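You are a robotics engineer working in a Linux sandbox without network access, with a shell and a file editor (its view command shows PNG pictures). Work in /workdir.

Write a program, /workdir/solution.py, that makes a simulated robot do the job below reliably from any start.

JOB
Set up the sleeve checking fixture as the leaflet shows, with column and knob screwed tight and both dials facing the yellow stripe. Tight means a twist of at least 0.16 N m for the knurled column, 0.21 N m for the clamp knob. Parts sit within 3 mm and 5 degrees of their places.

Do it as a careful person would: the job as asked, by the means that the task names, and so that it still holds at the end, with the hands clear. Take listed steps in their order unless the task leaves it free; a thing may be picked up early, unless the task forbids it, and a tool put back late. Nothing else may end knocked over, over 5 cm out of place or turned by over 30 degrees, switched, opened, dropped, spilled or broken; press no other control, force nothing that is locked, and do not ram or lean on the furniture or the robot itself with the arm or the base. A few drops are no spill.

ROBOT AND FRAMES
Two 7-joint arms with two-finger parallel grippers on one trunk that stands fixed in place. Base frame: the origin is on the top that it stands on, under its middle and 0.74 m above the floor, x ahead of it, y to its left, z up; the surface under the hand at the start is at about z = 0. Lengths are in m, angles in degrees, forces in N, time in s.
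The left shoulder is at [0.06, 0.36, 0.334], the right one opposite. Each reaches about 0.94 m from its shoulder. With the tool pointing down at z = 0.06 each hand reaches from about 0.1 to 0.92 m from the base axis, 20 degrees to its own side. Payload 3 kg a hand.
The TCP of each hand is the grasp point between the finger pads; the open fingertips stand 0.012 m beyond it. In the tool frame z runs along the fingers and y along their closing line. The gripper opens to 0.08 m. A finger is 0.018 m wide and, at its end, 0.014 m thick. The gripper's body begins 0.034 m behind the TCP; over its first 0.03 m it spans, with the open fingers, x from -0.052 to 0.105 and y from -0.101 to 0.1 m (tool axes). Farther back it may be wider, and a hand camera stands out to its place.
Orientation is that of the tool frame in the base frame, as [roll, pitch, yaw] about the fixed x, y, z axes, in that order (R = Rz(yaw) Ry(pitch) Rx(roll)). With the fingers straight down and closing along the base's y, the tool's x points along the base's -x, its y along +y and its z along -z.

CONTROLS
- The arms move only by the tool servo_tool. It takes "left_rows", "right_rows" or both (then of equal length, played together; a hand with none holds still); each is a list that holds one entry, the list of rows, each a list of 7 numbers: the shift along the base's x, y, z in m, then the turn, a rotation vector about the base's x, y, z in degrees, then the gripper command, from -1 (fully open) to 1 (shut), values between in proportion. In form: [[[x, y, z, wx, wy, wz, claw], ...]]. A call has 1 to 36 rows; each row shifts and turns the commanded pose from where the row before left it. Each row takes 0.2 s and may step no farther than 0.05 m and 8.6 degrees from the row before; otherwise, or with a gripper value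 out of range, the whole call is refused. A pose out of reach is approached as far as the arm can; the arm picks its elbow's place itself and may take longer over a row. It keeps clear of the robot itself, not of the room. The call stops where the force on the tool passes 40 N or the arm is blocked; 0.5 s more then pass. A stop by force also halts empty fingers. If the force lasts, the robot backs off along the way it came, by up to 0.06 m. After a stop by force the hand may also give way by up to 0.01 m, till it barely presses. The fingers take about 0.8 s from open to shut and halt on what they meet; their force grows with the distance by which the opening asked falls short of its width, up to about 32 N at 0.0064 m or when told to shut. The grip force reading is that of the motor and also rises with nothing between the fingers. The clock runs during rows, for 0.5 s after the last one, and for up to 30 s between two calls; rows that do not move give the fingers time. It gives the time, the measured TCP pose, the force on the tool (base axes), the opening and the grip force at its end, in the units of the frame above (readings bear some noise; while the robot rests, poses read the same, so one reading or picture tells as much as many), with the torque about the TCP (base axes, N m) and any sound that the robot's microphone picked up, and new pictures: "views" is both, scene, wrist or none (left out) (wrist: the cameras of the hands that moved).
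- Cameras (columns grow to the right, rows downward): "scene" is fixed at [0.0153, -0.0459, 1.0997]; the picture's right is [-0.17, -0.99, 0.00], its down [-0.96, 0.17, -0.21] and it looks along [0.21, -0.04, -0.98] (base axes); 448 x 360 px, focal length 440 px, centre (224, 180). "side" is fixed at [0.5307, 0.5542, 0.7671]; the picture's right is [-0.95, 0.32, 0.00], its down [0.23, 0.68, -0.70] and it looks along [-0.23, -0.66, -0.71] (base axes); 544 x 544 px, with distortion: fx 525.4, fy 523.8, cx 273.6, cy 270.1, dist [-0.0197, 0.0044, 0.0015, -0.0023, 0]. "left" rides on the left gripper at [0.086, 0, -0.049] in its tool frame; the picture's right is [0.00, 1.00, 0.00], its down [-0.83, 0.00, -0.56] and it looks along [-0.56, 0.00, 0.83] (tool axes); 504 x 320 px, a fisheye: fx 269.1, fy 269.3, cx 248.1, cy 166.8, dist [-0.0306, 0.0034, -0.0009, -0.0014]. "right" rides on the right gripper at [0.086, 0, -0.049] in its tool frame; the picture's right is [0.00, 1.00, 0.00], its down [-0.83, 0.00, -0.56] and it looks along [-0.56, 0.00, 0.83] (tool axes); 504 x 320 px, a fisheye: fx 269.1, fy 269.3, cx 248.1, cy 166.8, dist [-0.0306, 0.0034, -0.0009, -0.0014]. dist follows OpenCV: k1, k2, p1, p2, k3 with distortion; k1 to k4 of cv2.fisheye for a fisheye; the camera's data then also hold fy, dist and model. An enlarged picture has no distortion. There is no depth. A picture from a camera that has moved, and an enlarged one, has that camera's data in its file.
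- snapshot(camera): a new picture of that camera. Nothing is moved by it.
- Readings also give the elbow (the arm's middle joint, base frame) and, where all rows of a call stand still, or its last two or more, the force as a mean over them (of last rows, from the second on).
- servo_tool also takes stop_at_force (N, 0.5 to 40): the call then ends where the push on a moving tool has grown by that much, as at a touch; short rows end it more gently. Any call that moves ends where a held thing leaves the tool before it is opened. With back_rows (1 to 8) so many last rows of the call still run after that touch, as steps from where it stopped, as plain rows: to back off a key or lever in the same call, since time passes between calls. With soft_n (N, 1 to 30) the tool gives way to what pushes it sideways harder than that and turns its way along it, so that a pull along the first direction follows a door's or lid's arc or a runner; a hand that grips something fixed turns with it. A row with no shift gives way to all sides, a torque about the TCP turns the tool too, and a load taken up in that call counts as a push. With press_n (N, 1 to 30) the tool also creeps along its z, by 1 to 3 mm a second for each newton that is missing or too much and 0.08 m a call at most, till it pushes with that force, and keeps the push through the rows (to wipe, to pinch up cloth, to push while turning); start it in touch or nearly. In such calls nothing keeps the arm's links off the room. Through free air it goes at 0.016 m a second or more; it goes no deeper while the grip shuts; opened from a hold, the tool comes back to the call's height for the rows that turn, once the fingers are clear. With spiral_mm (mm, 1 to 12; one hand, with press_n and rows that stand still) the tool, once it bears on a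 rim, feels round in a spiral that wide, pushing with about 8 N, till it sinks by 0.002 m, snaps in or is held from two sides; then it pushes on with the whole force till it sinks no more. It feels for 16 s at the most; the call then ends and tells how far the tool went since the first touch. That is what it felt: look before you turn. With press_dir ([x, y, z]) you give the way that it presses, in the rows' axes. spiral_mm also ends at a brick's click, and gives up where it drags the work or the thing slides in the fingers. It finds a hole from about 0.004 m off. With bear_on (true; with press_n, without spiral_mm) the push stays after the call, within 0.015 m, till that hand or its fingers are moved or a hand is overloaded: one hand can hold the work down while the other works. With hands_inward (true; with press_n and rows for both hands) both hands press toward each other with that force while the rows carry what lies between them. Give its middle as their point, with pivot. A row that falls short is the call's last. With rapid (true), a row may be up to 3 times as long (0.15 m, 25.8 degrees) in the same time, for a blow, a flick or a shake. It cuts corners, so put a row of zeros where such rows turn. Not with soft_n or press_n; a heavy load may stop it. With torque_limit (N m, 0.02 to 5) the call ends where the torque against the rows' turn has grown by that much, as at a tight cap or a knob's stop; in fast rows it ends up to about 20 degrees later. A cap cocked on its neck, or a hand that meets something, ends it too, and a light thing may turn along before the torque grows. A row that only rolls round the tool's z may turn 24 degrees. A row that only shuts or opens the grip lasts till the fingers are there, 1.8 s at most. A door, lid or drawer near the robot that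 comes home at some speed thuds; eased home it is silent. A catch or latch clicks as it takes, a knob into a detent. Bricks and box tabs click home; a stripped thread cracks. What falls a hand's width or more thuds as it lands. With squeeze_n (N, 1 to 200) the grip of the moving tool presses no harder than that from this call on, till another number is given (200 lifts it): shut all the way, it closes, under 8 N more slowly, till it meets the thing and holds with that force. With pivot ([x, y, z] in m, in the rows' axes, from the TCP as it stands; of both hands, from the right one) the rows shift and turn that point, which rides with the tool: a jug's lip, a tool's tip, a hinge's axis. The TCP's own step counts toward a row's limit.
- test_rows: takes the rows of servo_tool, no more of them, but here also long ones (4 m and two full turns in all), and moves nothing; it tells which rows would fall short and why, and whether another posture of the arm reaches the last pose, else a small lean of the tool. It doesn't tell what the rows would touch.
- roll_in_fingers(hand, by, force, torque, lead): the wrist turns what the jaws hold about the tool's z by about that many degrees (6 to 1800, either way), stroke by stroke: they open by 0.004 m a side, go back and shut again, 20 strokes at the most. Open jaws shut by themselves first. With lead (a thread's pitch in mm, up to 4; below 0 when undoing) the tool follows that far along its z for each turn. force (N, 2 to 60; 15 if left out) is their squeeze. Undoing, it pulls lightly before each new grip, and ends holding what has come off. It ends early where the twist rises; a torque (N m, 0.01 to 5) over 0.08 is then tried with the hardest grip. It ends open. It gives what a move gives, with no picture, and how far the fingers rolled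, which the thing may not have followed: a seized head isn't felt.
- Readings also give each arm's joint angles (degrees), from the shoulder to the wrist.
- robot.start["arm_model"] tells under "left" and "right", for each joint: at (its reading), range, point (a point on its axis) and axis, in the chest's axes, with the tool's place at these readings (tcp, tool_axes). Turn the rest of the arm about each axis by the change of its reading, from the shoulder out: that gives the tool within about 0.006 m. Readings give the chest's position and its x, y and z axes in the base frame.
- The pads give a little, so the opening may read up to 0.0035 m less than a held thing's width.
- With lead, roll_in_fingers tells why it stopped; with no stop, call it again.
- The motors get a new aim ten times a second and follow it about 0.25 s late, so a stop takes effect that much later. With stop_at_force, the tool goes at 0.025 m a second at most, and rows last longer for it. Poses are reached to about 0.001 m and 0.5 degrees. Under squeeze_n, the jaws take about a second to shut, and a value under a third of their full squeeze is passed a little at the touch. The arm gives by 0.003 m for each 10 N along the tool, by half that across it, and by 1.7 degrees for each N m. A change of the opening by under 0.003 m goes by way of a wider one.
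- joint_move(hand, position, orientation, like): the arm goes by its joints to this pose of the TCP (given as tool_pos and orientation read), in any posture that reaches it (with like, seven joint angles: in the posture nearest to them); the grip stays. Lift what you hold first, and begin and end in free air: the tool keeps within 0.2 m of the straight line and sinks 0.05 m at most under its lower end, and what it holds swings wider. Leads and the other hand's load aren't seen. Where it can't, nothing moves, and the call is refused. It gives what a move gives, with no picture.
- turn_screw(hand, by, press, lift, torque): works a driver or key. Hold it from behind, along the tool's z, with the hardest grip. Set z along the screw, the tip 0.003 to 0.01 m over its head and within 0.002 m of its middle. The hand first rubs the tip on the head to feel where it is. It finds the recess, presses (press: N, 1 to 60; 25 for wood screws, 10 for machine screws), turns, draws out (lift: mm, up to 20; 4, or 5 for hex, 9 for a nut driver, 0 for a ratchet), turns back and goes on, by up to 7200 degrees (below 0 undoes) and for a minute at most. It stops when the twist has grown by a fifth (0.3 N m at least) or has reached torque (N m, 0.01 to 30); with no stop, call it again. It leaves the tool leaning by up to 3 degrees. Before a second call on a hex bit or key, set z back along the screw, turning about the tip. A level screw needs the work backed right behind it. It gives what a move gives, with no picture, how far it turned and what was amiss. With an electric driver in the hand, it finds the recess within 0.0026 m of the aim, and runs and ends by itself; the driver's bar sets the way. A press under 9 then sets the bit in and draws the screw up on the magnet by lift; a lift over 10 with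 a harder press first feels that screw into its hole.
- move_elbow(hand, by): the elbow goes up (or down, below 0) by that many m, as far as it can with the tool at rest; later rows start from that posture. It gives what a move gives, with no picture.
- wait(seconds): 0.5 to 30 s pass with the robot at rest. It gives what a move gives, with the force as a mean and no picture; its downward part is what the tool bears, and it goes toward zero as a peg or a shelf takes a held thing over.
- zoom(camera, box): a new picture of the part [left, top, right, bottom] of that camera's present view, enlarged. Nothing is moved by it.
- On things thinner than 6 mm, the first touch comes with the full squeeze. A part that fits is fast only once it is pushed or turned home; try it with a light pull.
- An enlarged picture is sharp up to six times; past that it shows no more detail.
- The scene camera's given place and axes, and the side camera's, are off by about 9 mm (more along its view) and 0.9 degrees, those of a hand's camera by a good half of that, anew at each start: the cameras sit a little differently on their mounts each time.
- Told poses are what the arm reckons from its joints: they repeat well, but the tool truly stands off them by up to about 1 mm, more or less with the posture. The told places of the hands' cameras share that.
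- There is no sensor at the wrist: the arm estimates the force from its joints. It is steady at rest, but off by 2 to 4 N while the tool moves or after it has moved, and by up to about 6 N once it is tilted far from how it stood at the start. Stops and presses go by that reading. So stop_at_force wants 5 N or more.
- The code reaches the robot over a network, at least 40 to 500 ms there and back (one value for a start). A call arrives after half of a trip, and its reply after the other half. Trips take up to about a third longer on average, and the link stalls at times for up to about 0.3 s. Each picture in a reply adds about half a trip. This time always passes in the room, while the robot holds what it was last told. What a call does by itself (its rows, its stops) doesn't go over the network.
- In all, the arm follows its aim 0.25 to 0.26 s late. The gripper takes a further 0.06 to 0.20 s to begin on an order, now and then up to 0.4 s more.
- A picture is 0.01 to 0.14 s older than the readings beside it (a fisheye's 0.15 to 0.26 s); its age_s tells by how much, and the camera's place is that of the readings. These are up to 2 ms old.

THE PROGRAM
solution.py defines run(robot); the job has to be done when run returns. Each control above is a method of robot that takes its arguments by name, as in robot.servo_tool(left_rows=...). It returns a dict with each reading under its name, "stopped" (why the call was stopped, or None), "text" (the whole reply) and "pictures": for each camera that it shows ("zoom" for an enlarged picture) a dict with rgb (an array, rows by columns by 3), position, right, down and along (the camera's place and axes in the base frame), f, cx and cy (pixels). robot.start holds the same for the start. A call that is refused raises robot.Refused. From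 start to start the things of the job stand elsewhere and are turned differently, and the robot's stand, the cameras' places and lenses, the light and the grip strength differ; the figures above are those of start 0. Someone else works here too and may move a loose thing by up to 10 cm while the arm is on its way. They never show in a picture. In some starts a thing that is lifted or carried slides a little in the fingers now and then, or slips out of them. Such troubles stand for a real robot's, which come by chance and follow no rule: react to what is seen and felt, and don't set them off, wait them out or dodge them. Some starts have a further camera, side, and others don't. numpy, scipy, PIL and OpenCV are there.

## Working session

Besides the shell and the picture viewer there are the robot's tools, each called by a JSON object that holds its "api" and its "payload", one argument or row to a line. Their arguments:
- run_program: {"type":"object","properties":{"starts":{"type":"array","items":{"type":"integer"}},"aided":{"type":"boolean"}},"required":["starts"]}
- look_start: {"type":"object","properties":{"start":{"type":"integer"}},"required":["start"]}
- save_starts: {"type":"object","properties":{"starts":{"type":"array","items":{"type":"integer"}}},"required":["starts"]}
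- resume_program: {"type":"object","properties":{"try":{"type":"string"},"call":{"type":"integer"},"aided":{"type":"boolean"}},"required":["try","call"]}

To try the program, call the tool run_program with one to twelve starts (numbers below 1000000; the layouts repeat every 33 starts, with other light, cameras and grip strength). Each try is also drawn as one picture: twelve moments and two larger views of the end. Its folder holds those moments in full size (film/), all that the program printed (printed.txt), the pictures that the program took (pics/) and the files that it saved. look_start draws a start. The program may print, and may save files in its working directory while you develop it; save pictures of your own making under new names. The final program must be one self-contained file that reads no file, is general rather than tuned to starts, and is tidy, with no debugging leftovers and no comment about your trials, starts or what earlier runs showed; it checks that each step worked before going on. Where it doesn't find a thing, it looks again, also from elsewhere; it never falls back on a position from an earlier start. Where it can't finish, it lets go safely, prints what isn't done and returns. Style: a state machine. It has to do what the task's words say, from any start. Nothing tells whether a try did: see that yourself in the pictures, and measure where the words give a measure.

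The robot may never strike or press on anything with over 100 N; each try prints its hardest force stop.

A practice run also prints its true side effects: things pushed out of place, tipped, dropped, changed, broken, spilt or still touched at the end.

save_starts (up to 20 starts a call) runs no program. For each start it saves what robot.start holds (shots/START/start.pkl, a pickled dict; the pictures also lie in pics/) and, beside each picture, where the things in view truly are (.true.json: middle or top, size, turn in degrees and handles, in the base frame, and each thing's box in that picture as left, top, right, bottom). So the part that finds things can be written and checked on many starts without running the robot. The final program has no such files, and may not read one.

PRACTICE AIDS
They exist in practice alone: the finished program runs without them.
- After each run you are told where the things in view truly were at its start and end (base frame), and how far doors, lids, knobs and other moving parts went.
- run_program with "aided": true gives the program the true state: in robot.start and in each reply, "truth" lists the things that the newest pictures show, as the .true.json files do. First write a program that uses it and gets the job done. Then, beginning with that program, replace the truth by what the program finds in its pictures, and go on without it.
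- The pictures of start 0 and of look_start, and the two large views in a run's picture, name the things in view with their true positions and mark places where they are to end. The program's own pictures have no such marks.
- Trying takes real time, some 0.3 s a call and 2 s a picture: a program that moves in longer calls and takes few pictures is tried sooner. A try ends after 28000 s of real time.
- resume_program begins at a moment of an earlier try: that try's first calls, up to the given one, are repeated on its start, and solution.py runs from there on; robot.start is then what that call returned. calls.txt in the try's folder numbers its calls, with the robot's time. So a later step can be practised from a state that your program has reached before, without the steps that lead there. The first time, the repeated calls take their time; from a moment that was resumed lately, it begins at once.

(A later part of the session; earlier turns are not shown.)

```bash
cd /workdir && cat src/f_hand.py src/g_cell.py
```

```text
# ---------------------------------------------------------------- moving a hand

TRAVEL_MARGIN = 0.02
OWN_STAND_MARGIN, OTHER_STAND_MARGIN = 20.5 * MM, 27 * MM
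AIM_BELOW_AXIS = 10
HAND_CORNERS = np.vstack([solid.skin(25 * MM) for solid in PALM + fingers(FULL_OPENING / 2)])


class Setback(Exception):
    """A move did not go as planned; the job takes stock and tries again."""


class Slip(Setback):
    def __init__(self, thing, place):
        super().__init__(f"the {thing.kind} slipped out of the fingers")
        self.thing, self.place = thing, place


def loaded_hand(shape, hold):
    """Balls that cover the hand and a part that it holds."""
    return np.vstack([HAND_BALLS, np.column_stack([apply(hold, shape.balls[:, :3]), shape.balls[:, 3]])])


class Hand:
    """One arm with its gripper and camera."""

    def __init__(self, name, robot, readings):
        self.name, self.robot, self.readings = name, robot, readings
        self.arm = Arm(readings["arm_model"][name], np.array(readings["chest position"]))
        camera = robot.start["pictures"][name]
        self.calibration, self.drift = Calibration(), np.zeros(3)
        self.mount = pose(CAMERA_ON_TOOL, self.tool[:3, :3].T @ camera_pose(camera)[:3, :3])
        self.lens = camera["f"], np.array([camera["cx"], camera["cy"]]), np.array(camera["rgb"].shape[1::-1])
        self.asked_opening = self.opening
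        self.held, self.hold, self.held_width = None, None, 0.0
        self.stand, self.other_stand = self.arm.stand(), []
        self.shunned, self.trail = [], []
        self.random = np.random.default_rng(0)

    def reading(self, name):
        return self.readings[f"{self.name}_{name}"]

    @property
    def tool(self):
        rotation = Rotation.from_euler("xyz", self.reading("orientation"), degrees=True)
        return pose(self.reading("tool_pos") + self.calibration.offset + self.drift, rotation.as_matrix())

    @property
    def posture(self):
        return np.radians(self.reading("joint angles"))

    @property
    def opening(self):
        return self.reading("finger_gap")

    def solids(self):
        return self.arm.links(self.posture) + [solid.moved(self.tool) for solid in PALM + fingers(self.opening)]

    def call(self, control, **arguments):
        reply = getattr(self.robot, control)(**arguments)
        self.readings.update(reply)
        if self.held and ("left the tool" in (reply["stopped"] or "") or self.opening < self.held_width - 6 * MM):
            lost, self.held = self.held, None
            raise Slip(lost, self.tool[:3, 3])
        return reply

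    def play(self, steps, **options):
        """Plays rows of shifts and turns with the opening last asked for."""
        claw = float(np.clip(1 - 2 * self.asked_opening / FULL_OPENING, -1, 1))
        rows = [[*map(float, step), claw] for step in steps]
        return self.call("servo_tool", **{f"{self.name}_rows": [rows]}, **options)

    def slide(self, goal, stride=0.03, twist=7.0, **options):
        """Moves the tool straight toward a pose; returns why it was stopped, if it was."""
        here = self.tool
        way = np.r_[goal[:3, 3] - here[:3, 3], np.degrees(rotation_vector(goal[:3, :3] @ here[:3, :3].T))]
        count = int(max(np.linalg.norm(way[:3]) / stride, np.linalg.norm(way[3:]) / twist)) + 1
        for done in range(0, count, 36):
            stopped = self.play([way / count] * min(36, count - done), **options)["stopped"]
            if stopped:
                return stopped
        return None

    def creep(self, goal, force=14):
        """Slides slowly through what should be free air."""
        stopped = self.slide(goal, stop_at_force=force)
        if stopped or not self.at(goal):
            raise Setback(f"the {self.name} hand was held up: {stopped}")

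    def at(self, goal, shift=3 * MM, degrees=2.5):
        miss = inverse(goal) @ self.tool
        return np.linalg.norm(miss[:3, 3]) < shift and np.linalg.norm(rotation_vector(miss[:3, :3])) < np.radians(degrees)

    def set_opening(self, opening, **options):
        self.asked_opening = opening
        self.play([np.zeros(6)], **options)

    def swing(self, q):
        """Goes to a posture by the joints or, if that is refused and the way is short, by the tool. Else False."""
        goal = self.arm.chain(q[None])[2][0]
        orientation = Rotation.from_matrix(goal[:3, :3]).as_euler("xyz", degrees=True)
        try:
            stopped = self.call("joint_move", hand=self.name, position=goal[:3, 3].tolist(),
                                orientation=orientation.tolist(), like=np.degrees(q).tolist())["stopped"]
        except self.robot.Refused:
            if np.abs(q - self.posture).max() > 0.4:
                return False
            stopped = self.slide(goal, stop_at_force=20)
        if stopped or not self.at(goal, 10 * MM, 5):
            raise Setback(f"the {self.name} arm did not arrive: {stopped}")
        return True

    def carried_balls(self):
        return HAND_BALLS if self.held is None else loaded_hand(self.held.shape, self.hold)

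    def room(self, q, solids):
        """The least gap between the solids and the arm, for each of these postures."""
        return clearance(solids, *self.arm.balls(q, self.carried_balls()))

    def room_by_stands(self, points):
        """How much nearer to the arms' stands the robot would let these points of the hand come, up to 10 mm."""
        return np.minimum(clearance(self.stand, points, OWN_STAND_MARGIN, 10 * MM),
                          clearance(self.other_stand, points, OTHER_STAND_MARGIN, 10 * MM))

    def reluctance(self, tools):
        """A cost for tool poses close to the arms' stands, or like one at which something went wrong."""
        gaps = self.room_by_stands(apply_all(tools, HAND_CORNERS))
        costs = np.where(gaps > 0, 500 * (10 * MM - gaps), np.inf)
        for T in self.shunned:
            alike = np.einsum("nij,ij->n", tools[:, :3, :3], T[:3, :3]) > 1 + 2 * np.cos(np.radians(20))
            costs += 6 * (alike & (np.linalg.norm(tools[:, :3, 3] - T[:3, 3], axis=1) < 0.02))
        return costs

    def vias(self, start, goal, solids):
        """Free postures beside and above the direct way, with the tool pointing down; the shortest detours first."""
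        random = self.random
        q = start + np.clip(random.uniform(-0.2, 1.2, (160, 1)), 0, 1) * (goal - start)
        tools = self.arm.chain(q)[2]
        tools[:, :3, 3] += random.uniform(0.1, 1, (160, 1)) * random.normal([0, 0, 0.15], [0.12, 0.12, 0.06], (160, 3))
        q = self.arm.solve(tools, q, 12)[0]
        q = q[(self.room(q, solids) > TRAVEL_MARGIN) & (self.arm.chain(q)[2][:, 2, 2] < 0.1)]
        return q[np.argsort(np.linalg.norm(q - start, axis=1) + np.linalg.norm(q - goal, axis=1))]

    def is_free(self, one, other, solids):
        """Whether the straight way between two postures is free; it may be tight where they are."""
        along = np.linspace(0, 1, 17)
        room = self.room(one + along[:, None] * (other - one), solids)
        at_one, at_other = np.minimum(room[[0, -1]] - 5 * MM, TRAVEL_MARGIN)
        return (room > np.interp(along, [0, 0.3, 0.7, 1], [at_one, TRAVEL_MARGIN, TRAVEL_MARGIN, at_other])).all()

    def detour(self, start, goal, solids):
        """Postures to go through on a free way from start to goal, or None."""
        if self.is_free(start, goal, solids):
            return [goal]
        firsts, lasts = [], []
        for via in self.vias(start, goal, solids):
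            out, home = self.is_free(start, via, solids), self.is_free(via, goal, solids)
            if out and home:
                return [via, goal]
            firsts += [via] * int(out)
            lasts += [via] * int(home)
        pairs = itertools.product(firsts[:10], lasts[:10])
        return next(([*pair, goal] for pair in pairs if self.is_free(*pair, solids)), None)

    def route(self, goal, solids):
        """A free way to the goal posture that, if need be, first goes back the way the arm came; or None."""
        retreat = [self.posture]
        for earlier in (*self.trail[:-8:-1], None):
            onward = self.detour(retreat[-1], goal, solids)
            if onward:
                return retreat[1:] + onward
            if earlier is None or not self.is_free(retreat[-1], earlier, solids):
                return None
            retreat.append(earlier)

    def follow(self, route):
        """Goes through the postures in legs so short that the tool keeps near a straight line."""
        along = np.linspace(0, 1, 9)[:, None]
        ahead = list(route)
        self.trail += [self.posture, *route[:-1]]
        for _ in range(60):
            start = self.posture
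            path = self.arm.chain(start + along * (ahead[0] - start))[2][:, :3, 3]
            off_line = np.linalg.norm(path - (path[0] + along * (path[-1] - path[0])), axis=1).max()
            straight = off_line < 0.12 and path[:, 2].min() > path[[0, -1], 2].min() - 0.03
            ahead = ahead[1:] if straight and self.swing(ahead[0]) else [(start + ahead[0]) / 2, *ahead]
            if not ahead:
                return
        raise Setback(f"the {self.name} arm finds no way")

    def viewing_pose(self, target, span, yaw, elevation):
        """The tool pose from which the camera sees the target at this distance, heading and angle of dip."""
        ray = self.mount[:3, :3] @ turn(X, -AIM_BELOW_AXIS) @ Z
        rotation = turn(Z, yaw) @ turn(Y, elevation - 90 + angle(ray, Z)) @ TOOL_DOWN
        return pose(target - rotation @ (span * ray + self.mount[:3, 3]), rotation)

    def picture(self, target, radius, blockers):
        """An enlarged picture of a ball round the target, once the arm has come to rest.

        The camera's told place also corrects the tool's, which drifts a little with the posture.
        """
        self.call("wait", seconds=0.5)
        f, centre, size = self.lens
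        p = apply(inverse(self.tool @ self.mount @ self.calibration.mount_fix), target)
        half = np.clip(f * np.arctan(radius / np.linalg.norm(p)), 42, size.min() / 2)
        middle = np.clip(centre + f * np.radians(angle(p, Z)) * unit(p[:2]), half, size - half)
        reply = self.robot.zoom(camera=self.name, box=np.rint([*middle - half, *middle + half]).astype(int).tolist())
        picture = Picture(reply["pictures"]["zoom"], self.calibration, blockers)
        self.drift += picture.told[:3, 3] + self.calibration.offset - apply(self.tool, CAMERA_ON_TOOL)
        return picture


# ---------------------------------------------------------------- the work cell

TABLE = box((-300, 1200), (-1000, 1000), (-100, 0))
CAMERA_POLE = [cylinder(55, (0, 110), (-10, 0)), box((-70, 60), (-35, 35), (60, 110)), cylinder(30, (0, 1100), (-15, 0))]
CLUTTER = box((-300, 1200), (-1000, 1000), (-100, 105))
UNEXPLORED = [box((0, 310), (-1000, 1000), (-400, 0)).moved(pose(0.53 * X) @ LEAFLET_SLOPE),
              box((660, 1200), (-1000, 1000), (0, 1200))]


@dataclass(eq=False)
class Thing:
    kind: str
    pose: np.ndarray
    score: float = 0.0
    fitted: bool = False
    mishaps: int = 0
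    shifts: int = 0

    @property
    def shape(self):
        return SHAPES[self.kind]

    @property
    def middle(self):
        return apply(self.pose, self.shape.middle)

    @property
    def doubtful(self):
        """Whether it may not be there at all: it was faintly seen, or has often foiled the hand."""
        return not self.fitted and (self.score < FAIR_FIT or self.mishaps > 2)

    def solids(self):
        return self.shape.placed(self.pose)


@dataclass(eq=False)
class Seat:
    """A part's place on the base, in mm: how deep it goes onto what receives it, and how far it may fall home."""
    kind: str
    place: tuple
    receiver: str
    depth: float
    drop: float = 0.0
    twist: float = 0.0
    pose: np.ndarray | None = None
    filled_by: Thing | None = None
    tries: int = 0

    def height_of(self, thing):
        """How far above its home a part is that has entered this seat; infinite if it hasn't."""
        off = thing.middle - apply(self.pose, thing.shape.middle)
        lean = angle(thing.pose[:3, 2], Z)
        entered = (thing.kind == self.kind and np.linalg.norm(off[:2]) < 4 * MM and -3 < off[2] / MM < self.depth
                   and (min(lean, 180 - lean) if self.kind in ("bridge", "washer") else lean) < 8)
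        return off[2] if entered else np.inf


def seats_on(base):
    """The seats in the leaflet's order."""
    stud, bushes = BASE_HOLES["stud"], (BUSH_SPACING, -BUSH_SPACING)
    seats = [*(Seat("button", (*hole, 9), "base", 13, 7.5) for hole in BASE_HOLES["rest"]),
             Seat("spigot", (*BASE_HOLES["centre"], 9), "base", 13, 4.5),
             Seat("column", (*stud, 22), "base", 14, twist=0.24),
             Seat("pillar", (*BASE_HOLES["pillar"], 9), "base", 13, 1.5),
             Seat("sleeve", (0, 0, 33), "spigot", 10, 3),
             Seat("bridge", (0, 0, 80), "column", 31, 3),
             Seat("washer", (*stud, 92), "column", 19, 9),
             Seat("knob", (*stud, 100), "column", 11, twist=0.3),
             *(Seat("bush", (0, y, 81), "bridge", 11, 4.5) for y in bushes),
             *(Seat("dial", (0, y, 64), "bush", 37, 9) for y in bushes)]
    for seat in seats:
        seat.pose = base.pose @ pose(MM * np.array(seat.place))
    return seats


class Cell:
    """Both arms and all that is known of the table. One arm works while the other is parked."""

    def __init__(self, robot):
        readings = dict(robot.start)
        self.hands = [Hand(name, robot, readings) for name in ("left", "right")]
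        self.things, self.seats, self.outline = [], [], None
        self.fixed = [TABLE, *CAMERA_POLE, *self.hands[0].stand, *self.hands[1].stand]
        for hand in self.hands:
            hand.other_stand = self.other(hand).stand
        self.parking = {hand: self.parking_posture(hand) for hand in self.hands}

    @staticmethod
    def parking_posture(hand):
        foot = hand.arm.points[0] * [1, 1, 0]
        outward = 25 * np.sign(foot[1])
        q, strain = hand.arm.postures(pose(foot + 0.33 * heading(outward) + 0.45 * Z, turn(Z, outward) @ TOOL_DOWN)[None])
        return q[0, strain.argmin()]

    def other(self, hand):
        return self.hands[hand is self.hands[0]]

    def of_kind(self, *kinds):
        return [thing for thing in self.things if thing.kind in kinds]

    def loose_parts(self):
        return [thing for thing in self.things if thing.shape.loose and not thing.fitted]

    def open_seats(self, kind):
        return [seat for seat in self.seats if seat.kind == kind and seat.filled_by is None]

    def forget(self, thing):
        self.things = [other for other in self.things if other is not thing]

    def on_table(self, point, margin=5 * MM):
        return cv2.pointPolygonTest(self.outline, (float(point[0]), float(point[1])), True) > margin

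    def solids(self, but=()):
        """The things on the table and the robot's fixed parts."""
        held = [hand.held for hand in self.hands]
        return self.fixed + [solid for thing in self.things if thing not in but and thing not in held
                             for solid in thing.solids()]

    def bounds(self):
        """The room behind the leaflet is out of bounds."""
        for leaflet in self.of_kind("leaflet"):
            return [box(((leaflet.pose[0, 3] + 0.105) / MM, 1200), (-1000, 1000), (0, 1200))]
        return UNEXPLORED

    def obstacles(self, hand, but=()):
        """All that this hand must keep off once the other one is parked."""
        other = self.other(hand)
        parked = self.parking[other]
        tool = other.arm.chain(parked[None])[2][0]
        return (self.solids(but) + self.bounds() + other.arm.links(parked)
                + [solid.moved(tool) for solid in PALM + fingers(FULL_OPENING)])

    def is_parked(self, hand):
        return np.abs(hand.posture - self.parking[hand]).max() < 0.2

    def park(self, hand):
        if not self.is_parked(hand):
            self.go(hand, self.parking[hand], self.solids() + self.bounds() + self.other(hand).solids())

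    def travel(self, hand, q):
        self.park(self.other(hand))
        self.go(hand, q, self.obstacles(hand))

    @staticmethod
    def go(hand, q, obstacles):
        route = hand.route(q, obstacles + [CLUTTER])
        if route is None:
            raise Setback(f"no free way for the {hand.name} arm")
        hand.follow(route)

    def picture(self, hand, target, radius):
        picture = hand.picture(target, radius, [solid for each in self.hands for solid in each.solids()])
        self.explain(picture)
        return picture

    def explain(self, picture):
        for board in self.of_kind("pin block", "parts board"):
            picture.claim(board.shape, board.pose)

    def viewpoints(self, hand, target, span, elevations, apart_from, subject):
        """Postures from which this hand sees the target, each with its cost."""
        choices = list(itertools.product(range(0, 360, 30), elevations))
        tools = np.array([hand.viewing_pose(target, span, yaw, elevation) for yaw, elevation in choices])
        eyes = (tools @ hand.mount)[:, :3, 3]
        costs = np.array([2.5 * elevations.index(elevation) for _, elevation in choices])
        costs += 40 * np.maximum(0, 0.08 - tools[:, 0, 3])
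        for picture in apart_from:
            costs += [0.3 * max(0.0, 40 - angle(eye - target, picture.eye - target)) for eye in eyes]
        obstacles = self.obstacles(hand, but=[subject])
        spots = target + 0.012 * np.array([X, Y, -X, -Y]) + 0.004 * Z
        for solid in obstacles:
            costs += 3 * (solid.hides(spots, eyes[:, None]) & (solid.gap(spots) > 0)).sum(axis=1)
        q, strain = hand.arm.postures(tools)
        costs = costs[:, None] + strain + 0.6 * np.abs(q - hand.posture).max(axis=2) + 1.5 * self.is_parked(hand)
        q, costs = q.reshape(-1, 7), costs.ravel()
        costs[hand.room(q, obstacles + [CLUTTER]) < TRAVEL_MARGIN] = np.inf
        best = costs.reshape(strain.shape).argmin(axis=1) + strain.shape[1] * np.arange(len(tools))
        return [(costs[k], hand, q[k]) for k in best if np.isfinite(costs[k])]

    def look(self, target, radius, span=0.28, elevations=(80, 62), apart_from=(), subject=None, hands=None):
        """A picture of the target from the best free viewpoint; the first elevations are preferred."""
        hands = hands or [hand for hand in self.hands if distance(target, hand.arm.points[0]) < 1.0]
        views = []
        for extra in (0, 1, 2):
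            views += [(cost + 2 * extra, hand, q) for each in hands for cost, hand, q in
                      self.viewpoints(each, target, span + 0.08 * extra, elevations, apart_from, subject)]
            views.sort(key=lambda view: view[0])
            if views and views[0][0] < 6 + 2 * extra:
                break
        for _, hand, q in views[:6]:
            try:
                self.travel(hand, q)
            except Setback:
                continue
            return self.picture(hand, target, radius)
        return None

    def rise(self):
        """Takes both hands straight up, then back from the table's far edge, and parks them."""
        for hand in self.hands:
            hand.slide(shifted(hand.tool, Z * max(0.0, 0.36 - hand.tool[2, 3])))
            hand.slide(shifted(hand.tool, X * min(0.0, 0.5 - hand.tool[0, 3])))
        for hand in sorted(self.hands, key=lambda each: distance(each.posture, self.parking[each])):
            self.park(hand)
```

```bash
cd /workdir && cat src/h_find.py src/i_survey.py
```

```text
# ---------------------------------------------------------------- finding the base, the boards and the leaflet

FOOTPRINTS = {"base": ((-58, 50), (-128, 128)), "pin block": ((-92, 92), (-95, 95)),
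              "parts board": ((-122, 122), (-120, 120)), "leaflet": ((-96, 52), (-210, 210))}
MAP_CELL = 6 * MM
MAP_POINTS = np.stack(np.meshgrid(np.arange(-0.1, 0.85, MAP_CELL), np.arange(-0.85, 0.85, MAP_CELL), [0.012],
                                  indexing="ij"), axis=-1)[:, :, 0]


def cover_map(pictures):
    """The table from above: 1 where something covers the wood, -1 where it is bare, 0 where it wasn't seen."""
    covered, seen = np.zeros((2, *MAP_POINTS.shape[:2]), np.float32)
    for picture in pictures:
        shown = picture.shows(MAP_POINTS)
        bare = picture.colours[picture.index(picture.project(MAP_POINTS)[0])] == WOOD
        covered += shown * np.where(bare, -1, 1)
        seen += shown
    return covered / np.maximum(seen, 1)


def table_outline(pictures):
    bare = cv2.morphologyEx((cover_map(pictures) < 0).astype(np.uint8), cv2.MORPH_OPEN, np.ones((4, 4), np.uint8))
    return cv2.convexHull(MAP_POINTS[bare > 0][:, :2].astype(np.float32))


def footprint_guesses(kind, cover, count=8):
    """Level poses at which the thing's footprint is covered and the wood round it is bare."""
    footprint = box(*FOOTPRINTS[kind], (-100, 100))
    ticks = np.arange(-45, 46) * MAP_CELL
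    around = np.stack(np.meshgrid(ticks, ticks, [0], indexing="ij"), axis=-1)[:, :, 0]
    yaws = np.arange(0, 360, 8)
    responses = []
    for yaw in yaws:
        gap = footprint.gap(around @ turn(Z, yaw))
        within, without = (gap < 0) & (gap > -0.03), (gap >= 0) & (gap < 0.015)
        responses.append(cv2.filter2D(cover, -1, (within / within.sum() - without / without.sum()).astype(np.float32),
                                      borderType=cv2.BORDER_CONSTANT))
    best, best_yaw = np.max(responses, axis=0), yaws[np.argmax(responses, axis=0)]
    guesses = []
    for _ in range(count):
        at = np.unravel_index(best.argmax(), best.shape)
        T = pose(MAP_POINTS[at] * [1, 1, 0], turn(Z, best_yaw[at]))
        middle = footprint.pose[:3, 3]
        guesses += [T @ pose(middle, turn(Z, quarter)) @ pose(-middle) for quarter in (0, 90, 180, 270)]
        best[np.linalg.norm(MAP_POINTS - MAP_POINTS[at], axis=-1) < 0.02] = -np.inf
    return np.array(guesses)


def showing(pictures, shape, poses, share=0.15):
    """The pictures that hold a fair part of the shape at any of these poses."""
    points = apply_all(np.array(poses), shape.points[:60])
    return [picture for picture in pictures if picture.inside(picture.project(points)[0]).mean(axis=1).max() > share]


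def find_large(kind, pictures, cell, slack=2.5 * MM):
    """The base, a board or the leaflet, or None."""
    shape = SHAPES[kind]
    cover = cover_map(pictures)
    cover[clearance([solid for thing in cell.things for solid in thing.solids()],
                    MAP_POINTS[..., None, :] * [1, 1, 0.3]) < 8 * MM] = -1
    guesses = footprint_guesses(kind, cover)
    fit = Fit(shape, guesses, showing(pictures, shape, guesses, 0.25), cell.solids(), LEVEL, samples=150)
    fit.refine(12, 6, 3).keep(4, slack)
    if kind == "leaflet":
        guesses = [T @ pose(panels * LEAFLET_PANEL * MM * Y) for T in fit.poses[:2] for panels in range(-2, 3)]
        fit = Fit(shape, guesses, showing(pictures, shape, guesses, 0.1), cell.solids(), LEVEL, samples=150).refine(6)
    fit.refine(3, 1.5, 0.7).keep(1, slack)
    return Thing(kind, fit.poses[0], 1.0) if fit.score[0] > FAINT_FIT else None


def sighting_of_base(picture, guess):
    """The picture, points of the base and the pixels at which it shows them, or None."""
    shape = SHAPES["base"]
    offsets = np.arange(-12, 13, 6) * MM
    fit = Fit(shape, [shifted(guess, [x, y, 0]) for x in offsets for y in offsets], [picture], spread=(20, 20, 10, 2, 2, 3))
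    fit.refine(4, 2).keep(3)
    fit.samples = 600
    fit.refine(1, 0.4).keep(1)
    points = MM * np.array([(x, y, BASE_TOP) for x in (-45, 0, 35) for y in (-70, 0, 70)])
    return (picture, points, picture.project(apply(fit.as_seen(0)[0], points))[0]) if fit.score[0] > 0.4 else None


def calibrate(calibrations, groups, base):
    """Finds how the cameras sit and where the base stands, so that all sightings of it agree.

    The sightings of a group were made from one posture and share the arm's error there.
    """
    start = base.pose.copy()
    own_end = 3 + 9 * len(calibrations)
    likely = np.r_[np.full(3, 0.1), np.tile(np.repeat([0.008, 0.012, 0.0005], 3), len(calibrations)),
                   np.tile(np.repeat([0.0005, 0.0015], 3), len(groups))]

    def misfits(values):
        base.pose = start @ nudge(np.r_[values[:2], 0, 0, 0, values[2]])
        for calibration, own in zip(calibrations, values[3:own_end].reshape(-1, 9)):
            calibration.mount_fix, calibration.offset = nudge(own[:6]), own[6:]
        rows = [values / likely]
        for group, error in zip(groups, values[own_end:].reshape(-1, 6)):
            for picture, points, pixels in group:
                found, depth = picture.project(apply(base.pose @ nudge(error), points))
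                rows.append(((found - pixels) * depth[:, None] / picture.f).ravel() / (0.3 * MM))
        return np.concatenate(rows)

    best = least_squares(misfits, 0 * likely, loss="soft_l1", f_scale=2, x_scale=likely).x
    misfits(best)
    log('calibrated', np.abs(misfits(best)[len(likely):]).mean().round(2), (best[3:own_end] * 1e3).round(1).tolist(), (best[own_end:].reshape(-1, 6)[:, :3] * 1e3).round(1).tolist())  #dev


# ---------------------------------------------------------------- finding the loose parts

COUNTS = {"bridge": 1, "spigot": 1, "knob": 1, "sleeve": 1, "column": 1, "pillar": 1, "dial": 2, "bush": 2, "button": 3,
          "washer": 1}
GROUNDS = "base", "pin block", "parts board"
PIN_LENGTHS = {"button": 13, "spigot": 13, "pillar": 13, "bush": 11}


def leanings(*rings):
    """Rotations that lean z by each (degrees, count) ring's angle, in count directions, and keep x level."""
    return np.array([turn(Z, 360 * k / count) @ turn(X, degrees) for degrees, count in rings for k in range(count)])


ANY_WAY = leanings((0, 1), (30, 6), (60, 8), (90, 16), (180, 1))
FACE_UP = turn(Y, 90)

# Patches of colour that betray a part: kind, classes, least and greatest half width in mm, height of their middle
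BLOBS = [("button", [BRASS, GLARE], 3.5, 12, 19), ("bush", [BRASS, GLARE], 3.5, 14, 15), ("spigot", [ORANGE], 6, 26, 24),
         ("knob", [RED], 6, 24, 12), ("column", [DARK], 6, 16, 30), ("column", [DARK, PALE, GLARE], 9, 16, 30),
         ("pillar", [DARK, PALE, GLARE], 5, 12, 42)]

# Round rims that betray a part: kind, radius, the rim's pose on the part, the ways in which it may lean
RIMS = [("sleeve", 28, pose(30 * MM * Z), leanings((0, 1), (30, 6), (80, 12))),
        ("washer", 13, pose(8 * MM * Z), leanings((0, 1), (33, 8))),
        ("column", 13, pose(58 * MM * Z), leanings((0, 1))),
        ("pillar", 10, pose(71 * MM * Z), leanings((0, 1))),
        ("dial", 21.5, pose(DIAL_CENTRE * MM * Z - 9 * MM * X, FACE_UP.T),
         leanings((0, 1), (28, 8), (52, 12), (72, 18), (90, 20)))]


def ground_under(point, cell):
    """The height of the table, board or base under a point."""
    tops = [solid.pose[2, 3] + solid.half[2] for thing in cell.of_kind(*GROUNDS)
            for solid in thing.solids() if solid.gap(np.r_[point[:2], solid.pose[2, 3]]) < 0]
    return max(tops, default=0.0)


def resting(shape, rotations, anchor, picture, pixel, cell):
    """The poses in which the shape, so turned, rests with its anchor point seen at the pixel."""
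    rises = -((shape.skin - anchor) @ rotations[:, 2].T).min(axis=0)
    ground = ground_under(picture.on_level(pixel, np.median(rises) + 0.01), cell)
    return [pose(picture.on_level(pixel, rise + ground) - R @ anchor, R) for R, rise in zip(rotations, rises)]


def peaks(values, apart, least):
    """Pixels of the local maxima of a map, highest first."""
    apart = int(apart) | 1
    tops = np.argwhere((values >= cv2.dilate(values, np.ones((apart, apart), np.uint8))) & (values > least))
    return tops[np.argsort(-values[tuple(tops.T)])][:, ::-1]


def millimetre(picture):
    """About how many pixels a millimetre on the table spans."""
    return MM * picture.f / distance(picture.on_level(picture.size / 2, 0.015), picture.eye)


def blob_sites(picture, classes, least, most):
    scale = millimetre(picture)
    mask = np.isin(picture.colours, classes).astype(np.uint8)
    outlines = cv2.findContours(mask, cv2.RETR_CCOMP, cv2.CHAIN_APPROX_SIMPLE)[0]
    for outline in outlines:
        if cv2.contourArea(outline) < np.pi * (6 * scale) ** 2:
            cv2.drawContours(mask, [outline], -1, 1, cv2.FILLED)
    width = cv2.GaussianBlur(cv2.distanceTransform(np.pad(mask, 1), cv2.DIST_L2, 5)[1:-1, 1:-1], (0, 0), scale) / scale
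    return [(pixel, width[pixel[1], pixel[0]]) for pixel in peaks(width, 12 * scale, least * 0.8)
            if width[pixel[1], pixel[0]] < most]


def rim_sites(picture, radius, height, rotations, free):
    """Pixels at which circles of this radius have their middle, each with the way that it leans."""
    scale = millimetre(picture) / 2
    points = picture.on_level(picture.edges[free], height)
    along = picture.on_level((picture.edges + picture.edge_normals[:, ::-1] * [-1, 1])[free], height) - points
    planes = unit(np.cross(points - picture.eye, along))
    size = picture.size // 2
    votes = np.zeros((len(rotations), size[1], size[0]), np.float32)
    for layer, rotation in zip(votes, rotations):
        inward = radius * MM * unit(planes - np.outer(planes @ rotation[:, 2], rotation[:, 2]))
        pixels = picture.project(np.vstack([points + inward, points - inward]))[0]
        pixels = np.rint(pixels[picture.inside(pixels)] / 2).astype(int)
        np.add.at(layer, (pixels[:, 1], pixels[:, 0]), 1)
        blur = (0.6 + 0.04 * radius) * scale
        layer[:] = cv2.GaussianBlur(layer, (0, 0), blur) * blur ** 2 / (2 * radius * scale)
    best = votes.max(axis=0)
    return [(2 * pixel, rotations[np.argsort(-votes[:, pixel[1], pixel[0]])[:2 + len(rotations) // 3]])
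            for pixel in peaks(best, 1.2 * radius * scale, 0.2)[:5]]


def bridge_guesses(picture, cell):
    count, labels, stats, _ = cv2.connectedComponentsWithStats((picture.colours == BLUE).astype(np.uint8))
    for label in np.flatnonzero(stats[:, cv2.CC_STAT_AREA] > 250 * millimetre(picture) ** 2)[1:]:
        points = picture.on_level(np.argwhere(labels == label)[::7, ::-1], 0.018)
        points = points[picture.shows(points, [solid for thing in cell.of_kind("leaflet") for solid in thing.solids()])]
        if len(points) > 30:
            middle = points.mean(axis=0)
            along = np.linalg.svd(points - middle, full_matrices=False)[2][0]
            reach = (points - middle) @ along
            yield middle, [pose(middle + along * (end - 0.092 * np.sign(end)), axes(Z, np.cross(along, Z)) @ lean)
                           @ pose(-6 * MM * Z) for end in (reach.min(), reach.max())
                           for lean in (np.eye(3), turn(X, 15), turn(X, -15), turn(Y, 25), turn(Y, -25), turn(Y, 90))]


def sites(kind, picture, cell):
    """Places in a picture that may show a part of this kind, each with guesses of its pose."""
    shape = SHAPES[kind]
    taken = cell.fixed + [solid for thing in cell.things if thing.kind not in GROUNDS for solid in thing.solids()]
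    stripe = box(*STRIPE, (0, BASE_TOP)).moved(cell.of_kind("base")[0].pose)
    if kind == "bridge":
        yield from bridge_guesses(picture, cell)
    for block, (owner, x, y, _) in itertools.product(cell.of_kind("pin block"), PIN_BLOCK_HOLES):
        stored = block.pose @ pose(MM * np.array([x, y, PIN_BLOCK_TOP - PIN_LENGTHS.get(kind, 0)]))
        fits = owner == kind or (owner, kind) == ("bush", "button")
        if fits and picture.shows(apply(stored, shape.middle)[None])[0]:
            yield apply(stored, shape.middle), [stored]
    for seat in cell.open_seats(kind):
        if picture.shows(apply(seat.pose, shape.middle)[None])[0] and seat.tries:
            yield apply(seat.pose, shape.middle), [seat.pose, shifted(seat.pose, Z * seat.depth * MM / 2)]
    for _, classes, least, most, height in (blob for blob in BLOBS if blob[0] == kind):
        for pixel, half_width in blob_sites(picture, classes, least, most):
            place = picture.on_level(pixel, BASE_TOP * MM)
            is_stripe = half_width < 6.3 and stripe.gap(place) < 2 * MM
            if cell.on_table(place) and picture.shows(place[None], taken)[0] and not is_stripe:
                yield place, resting(shape, ANY_WAY, height * MM * Z, picture, pixel, cell)
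    for _, radius, rim, rotations in (rim for rim in RIMS if rim[0] == kind):
        height = 0.008 + (0.018 if kind == "dial" else rim[2, 3])
        free = picture.shows(picture.on_level(picture.edges, 0.004), taken) & ~picture.claimed[1:]
        for pixel, leans in rim_sites(picture, radius, height, rotations, free):
            guesses = resting(shape, leans @ rim[:3, :3].T, rim[:3, 3], picture, pixel, cell)
            yield picture.on_level(pixel, height), guesses + [T @ flipped(kind) for T in guesses]


def about_dial(axis, degrees):
    return pose(DIAL_CENTRE * MM * Z, turn(axis, degrees)) @ pose(-DIAL_CENTRE * MM * Z)


def flipped(kind):
    """The turn that puts a part the other way up in the same room."""
    middle = SHAPES[kind].middle
    return about_dial(Z, 180) if kind == "dial" else pose(middle, turn(X, 180)) @ pose(-middle)


def shaken(T, shape, count=16):
    """The pose and some that lie a little off it."""
    about = pose(shape.middle)
    steps = np.random.default_rng(1).normal(size=(count, 6)) * np.repeat([0.7 * MM, 0.06], 3)
    return [T] + [T @ about @ nudge(step) @ inverse(about) for step in steps]


def best_fit(kind, guesses, pictures, blockers, samples=120):
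    """The pose, near one of the guesses, that suits the pictures best, and its score."""
    shape = SHAPES[kind]
    pictures = showing(pictures, shape, guesses)[-4:]
    fit = Fit(shape, guesses, pictures, blockers, samples=60).refine(4, 2).keep(4)
    if kind == "dial" and fit.score[0] > 0.12:
        spins = [T @ about_dial(X, degrees) for T in fit.poses for degrees in range(0, 360, 10)]
        fit = Fit(shape, spins, pictures, blockers, samples=90).refine(2).keep(4)
    if fit.score[0] > 0.22:
        guesses = [*fit.poses[1:], *shaken(fit.poses[0], shape)]
        guesses += [fit.poses[0] @ flipped(kind), *(fit.poses[0] @ pose(k * 6 * MM * X) for k in (-2, -1, 1, 2))]
        fit = Fit(shape, guesses, pictures, blockers, samples=samples).refine(1.5, 0.7).keep(1)
    return fit.poses[0], fit.score[0]


def settled(thing, pictures, cell):
    """A pose that stands flat on what is under it, if the pictures bear that out; else the pose as it is."""
    shape, T = thing.shape, thing.pose
    up = min(((X, -X) if thing.kind == "dial" else (Z, -Z)), key=lambda axis: angle(T[:3, :3] @ axis, Z))
    if angle(T[:3, :3] @ up, Z) > 14:
        return T
    rotation = aligning(T[:3, :3] @ up, Z) @ T[:3, :3]
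    ground = ground_under(thing.middle, cell)
    height = -((shape.skin - shape.middle) @ rotation[2]).min()
    levels = {ground, ground - PIN_LENGTHS.get(thing.kind, 0) * MM}
    guesses = [pose(np.r_[thing.middle[:2], level + height] - rotation @ shape.middle, rotation)
               for level in levels if abs(level + height - thing.middle[2]) < 7 * MM and level >= 0]
    if not guesses:
        return T
    pictures, blockers = showing(pictures, shape, guesses)[-4:], cell.solids(but=[thing])
    flat = Fit(shape, guesses, pictures, blockers, LEVEL, samples=200).refine(2, 1, 0.5).keep(1)
    loose = Fit(shape, [T], pictures, blockers, samples=200).refine(1, 0.5).keep(1)
    return flat.poses[0] if flat.score[0] > 0.93 * loose.score[0] - 0.01 else T


def overlaps(thing, cell):
    """Whether the thing would share its room with another thing or the robot."""
    entered = any(np.isfinite(seat.height_of(thing)) for seat in cell.open_seats(thing.kind))
    others = [other for other in cell.of_kind("leaflet", *COUNTS) if other is not thing and not (entered and other.fitted)
              and (other.kind == thing.kind or other.score > min(FAIR_FIT, thing.score))]
    sunk = clearance([solid for other in others for solid in other.solids()],
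                     apply(thing.pose, thing.shape.skin)[:, None]) < -2 * MM
    grounds = cell.fixed + [solid for ground in cell.of_kind(*GROUNDS) for solid in ground.solids()]
    return (sunk.mean() > 0.06 or clearance(grounds, thing.middle[None]) < -7 * MM
            or any(distance(thing.middle, other.middle) < 7 * MM for other in others))


def candidates(kind, pictures, cell):
    """Things of this kind that the pictures may show, the clearest first."""
    found, tried = [], []
    for picture in pictures:
        for place, guesses in sites(kind, picture, cell):
            if cell.on_table(place) and all(distance(place, other) > (0.004 if score < CLEAR_FIT else 0.012)
                                            for other, score in tried):
                thing = Thing(kind, *best_fit(kind, guesses, pictures, cell.solids()))
                tried.append((place, thing.score))
                if thing.score > FAINT_FIT:
                    found.append(thing)
    return sorted(found, key=lambda thing: -thing.score)


# ---------------------------------------------------------------- looking over the table

def sweep_spots(round_number):
    """Spots that cover the table row by row; each round takes other ones."""
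    xs, ys = ((0.13, 0.33, 0.53), np.linspace(0.6, -0.6, 7)) if round_number % 2 == 0 else (
        (0.05, 0.23, 0.43, 0.6), np.linspace(-0.7, 0.7, 8))
    return [np.array([x, y, 0.01]) for row, y in enumerate(ys) for x in xs[::1 - 2 * (row % 2)]]


def overview(cell, spot, round_number=0):
    return cell.look(spot, 0.145, 0.42 - 0.04 * min(round_number, 2), ((86, 70, 55), (68, 82, 55))[round_number > 0])


def base_sightings(cell, hand, base):
    """Groups of sightings of the base: one with only the wrist turning between them, the others single."""
    top = apply(base.pose, BASE_TOP * MM * Z)
    q, strain = hand.arm.postures(pose(top + 0.13 * Z, TOOL_DOWN) @ SPINS[::4])
    rolled, singles = [], []
    for roll in np.linspace(hand.arm.low[6] + 0.5, hand.arm.high[6] - 0.5, 4):
        with suppress(Setback):
            cell.travel(hand, np.r_[q.reshape(-1, 7)[strain.argmin(), :6], roll])
            rolled.append(cell.picture(hand, top, 0.1))
    for span, elevations in ((0.25, (86, 75)), (0.4, (55, 65)), (0.3, (35, 45))):
        singles.append(cell.look(top, 0.11, span, elevations, list(filter(None, singles)), base, [hand]))
    groups = [[sighting_of_base(picture, base.pose) for picture in group if picture]
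              for group in (rolled, *zip(singles))]
    return [list(filter(None, group)) for group in groups]


def find_furnishings(cell, pictures):
    """Adds the boards and the leaflet that the pictures show and that aren't known yet."""
    for kind in ("parts board", "pin block", "leaflet"):
        if not cell.of_kind(kind):
            cell.things += filter(None, [find_large(kind, pictures, cell, 5 * MM)])
    for picture in pictures:
        cell.explain(picture)


def guesses_from(picture, thing, cell):
    """Poses near the thing's believed place that one picture suggests, at several distances from the camera."""
    for place, poses in sites(thing.kind, picture, cell):
        if distance(place[:2], thing.middle[:2]) < max(thing.shape.radius, 0.025):
            T = best_fit(thing.kind, poses, [picture], cell.solids())[0]
            ray = unit(apply(T, thing.shape.middle) - picture.eye)
            yield from (*poses, *(shifted(T, depth * MM * ray) for depth in range(-15, 16, 5)))


def examine(cell, thing):
    """Looks at a part from close by and from two sides or more. It is kept, in its true pose, only if it is there."""
    shape, pictures, best = thing.shape, [], (thing.pose, 0.0, [])
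    guesses = [*shaken(thing.pose, shape, 6), thing.pose @ flipped(thing.kind)]
    before = thing.middle  #dev
    cell.forget(thing)
    while len(pictures) < 4 and (not best[2] or 0.8 * FAINT_FIT < best[1] < FAIR_FIT):
        picture = cell.look(thing.middle, shape.radius + 0.035, 0.25 + shape.radius / 2, (56, 70, 45, 84), pictures)
        if picture is None:
            break
        guesses += guesses_from(picture, thing, cell)
        for pair in ((other, picture) for other in pictures if distance(other.eye, picture.eye) > 0.05):
            best = max(best, (*best_fit(thing.kind, guesses, pair, cell.solids(), 250), pair), key=lambda fit: fit[1])
        pictures.append(picture)
    thing.pose, thing.score, pair = best
    log('  examine', thing.kind, round(thing.score, 2), before.round(3), '->', thing.middle.round(4), 'tilt', round(angle(thing.pose[:3, 2], Z)), [p.n for p in pictures], [p.n for p in pair], overlaps(thing, cell), TRUTH(thing))  #dev
    if thing.score < GOOD_FIT or overlaps(thing, cell):
        return False
    thing.pose = settled(thing, pair, cell)
    cell.things.append(thing)
    for other in sorted(cell.of_kind(thing.kind), key=lambda each: each.score)[:-COUNTS[thing.kind]]:
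        if other.doubtful and other is not thing:
            cell.forget(other)
    return True


def missing_kinds(cell):
    return [kind for kind, count in COUNTS.items() if sum(not thing.doubtful for thing in cell.of_kind(kind)) < count]


def find_parts(cell, pictures, kinds):
    """Adds the missing parts that the pictures show and a close look bears out."""
    doubted = []
    for thing in sorted((each for kind in kinds for each in candidates(kind, pictures, cell)),
                        key=lambda each: -each.score):
        if thing.kind not in missing_kinds(cell) or overlaps(thing, cell):
            continue
        log(' candidate', thing.kind, round(thing.score, 2), thing.middle.round(3), TRUTH(thing))  #dev
        like = [place for kind, place in doubted if kind == thing.kind]
        if len(like) < 4 and all(distance(place, thing.middle) > 0.02 for place in like):
            place = thing.middle
            if not examine(cell, thing):
                doubted.append((thing.kind, place))


def survey(cell):
    """Finds the base, tunes both cameras on it, and finds all else that lies in plain view."""
    pictures = []
    for round_number in range(2):
        pictures += filter(None, (overview(cell, spot, round_number) for spot in sweep_spots(round_number)))
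        for hand in cell.hands:
            hand.calibration.learn_wood([picture for picture in pictures if picture.calibration is hand.calibration])
        base = find_large("base", pictures, cell, 20 * MM)
        if base:
            break
    else:
        raise Setback("the fixture's base was not found")
    cell.things = [base]
    groups = [group for hand in sorted(cell.hands, key=cell.is_parked) for group in base_sightings(cell, hand, base)]
    log('sightings', [len(g) for g in groups])  #dev
    calibrate([hand.calibration for hand in cell.hands], groups, base)
    cell.seats, cell.outline = seats_on(base), table_outline(pictures)
    find_furnishings(cell, pictures)
    log('large', [(t.kind, t.pose[:3, 3].round(4).tolist()) for t in cell.things])  #dev
    find_parts(cell, pictures, COUNTS)
    for kind in missing_kinds(cell):
        search(cell, kind, None, 1)
    return base


def search(cell, kind, near, rounds=3):
    """Looks for the missing parts of a kind, first round this place or their board and then all over the table."""
    for board in cell.of_kind("pin block" if kind in PIN_LENGTHS else "parts board")[:near is None]:
        near = board.middle
    for round_number in range(1, rounds + 1):
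        spots = sweep_spots(round_number)
        if near is not None:
            near = near * [1, 1, 0] + 0.01 * Z
            spots = [near] + sorted(spots, key=lambda spot: distance(spot, near))
        for spot in spots:
            if kind not in missing_kinds(cell):
                return
            pictures = [overview(cell, spot, round_number)] if cell.on_table(spot, -0.08) else []
            if any(pictures):
                find_furnishings(cell, pictures)
                find_parts(cell, pictures, missing_kinds(cell))
```

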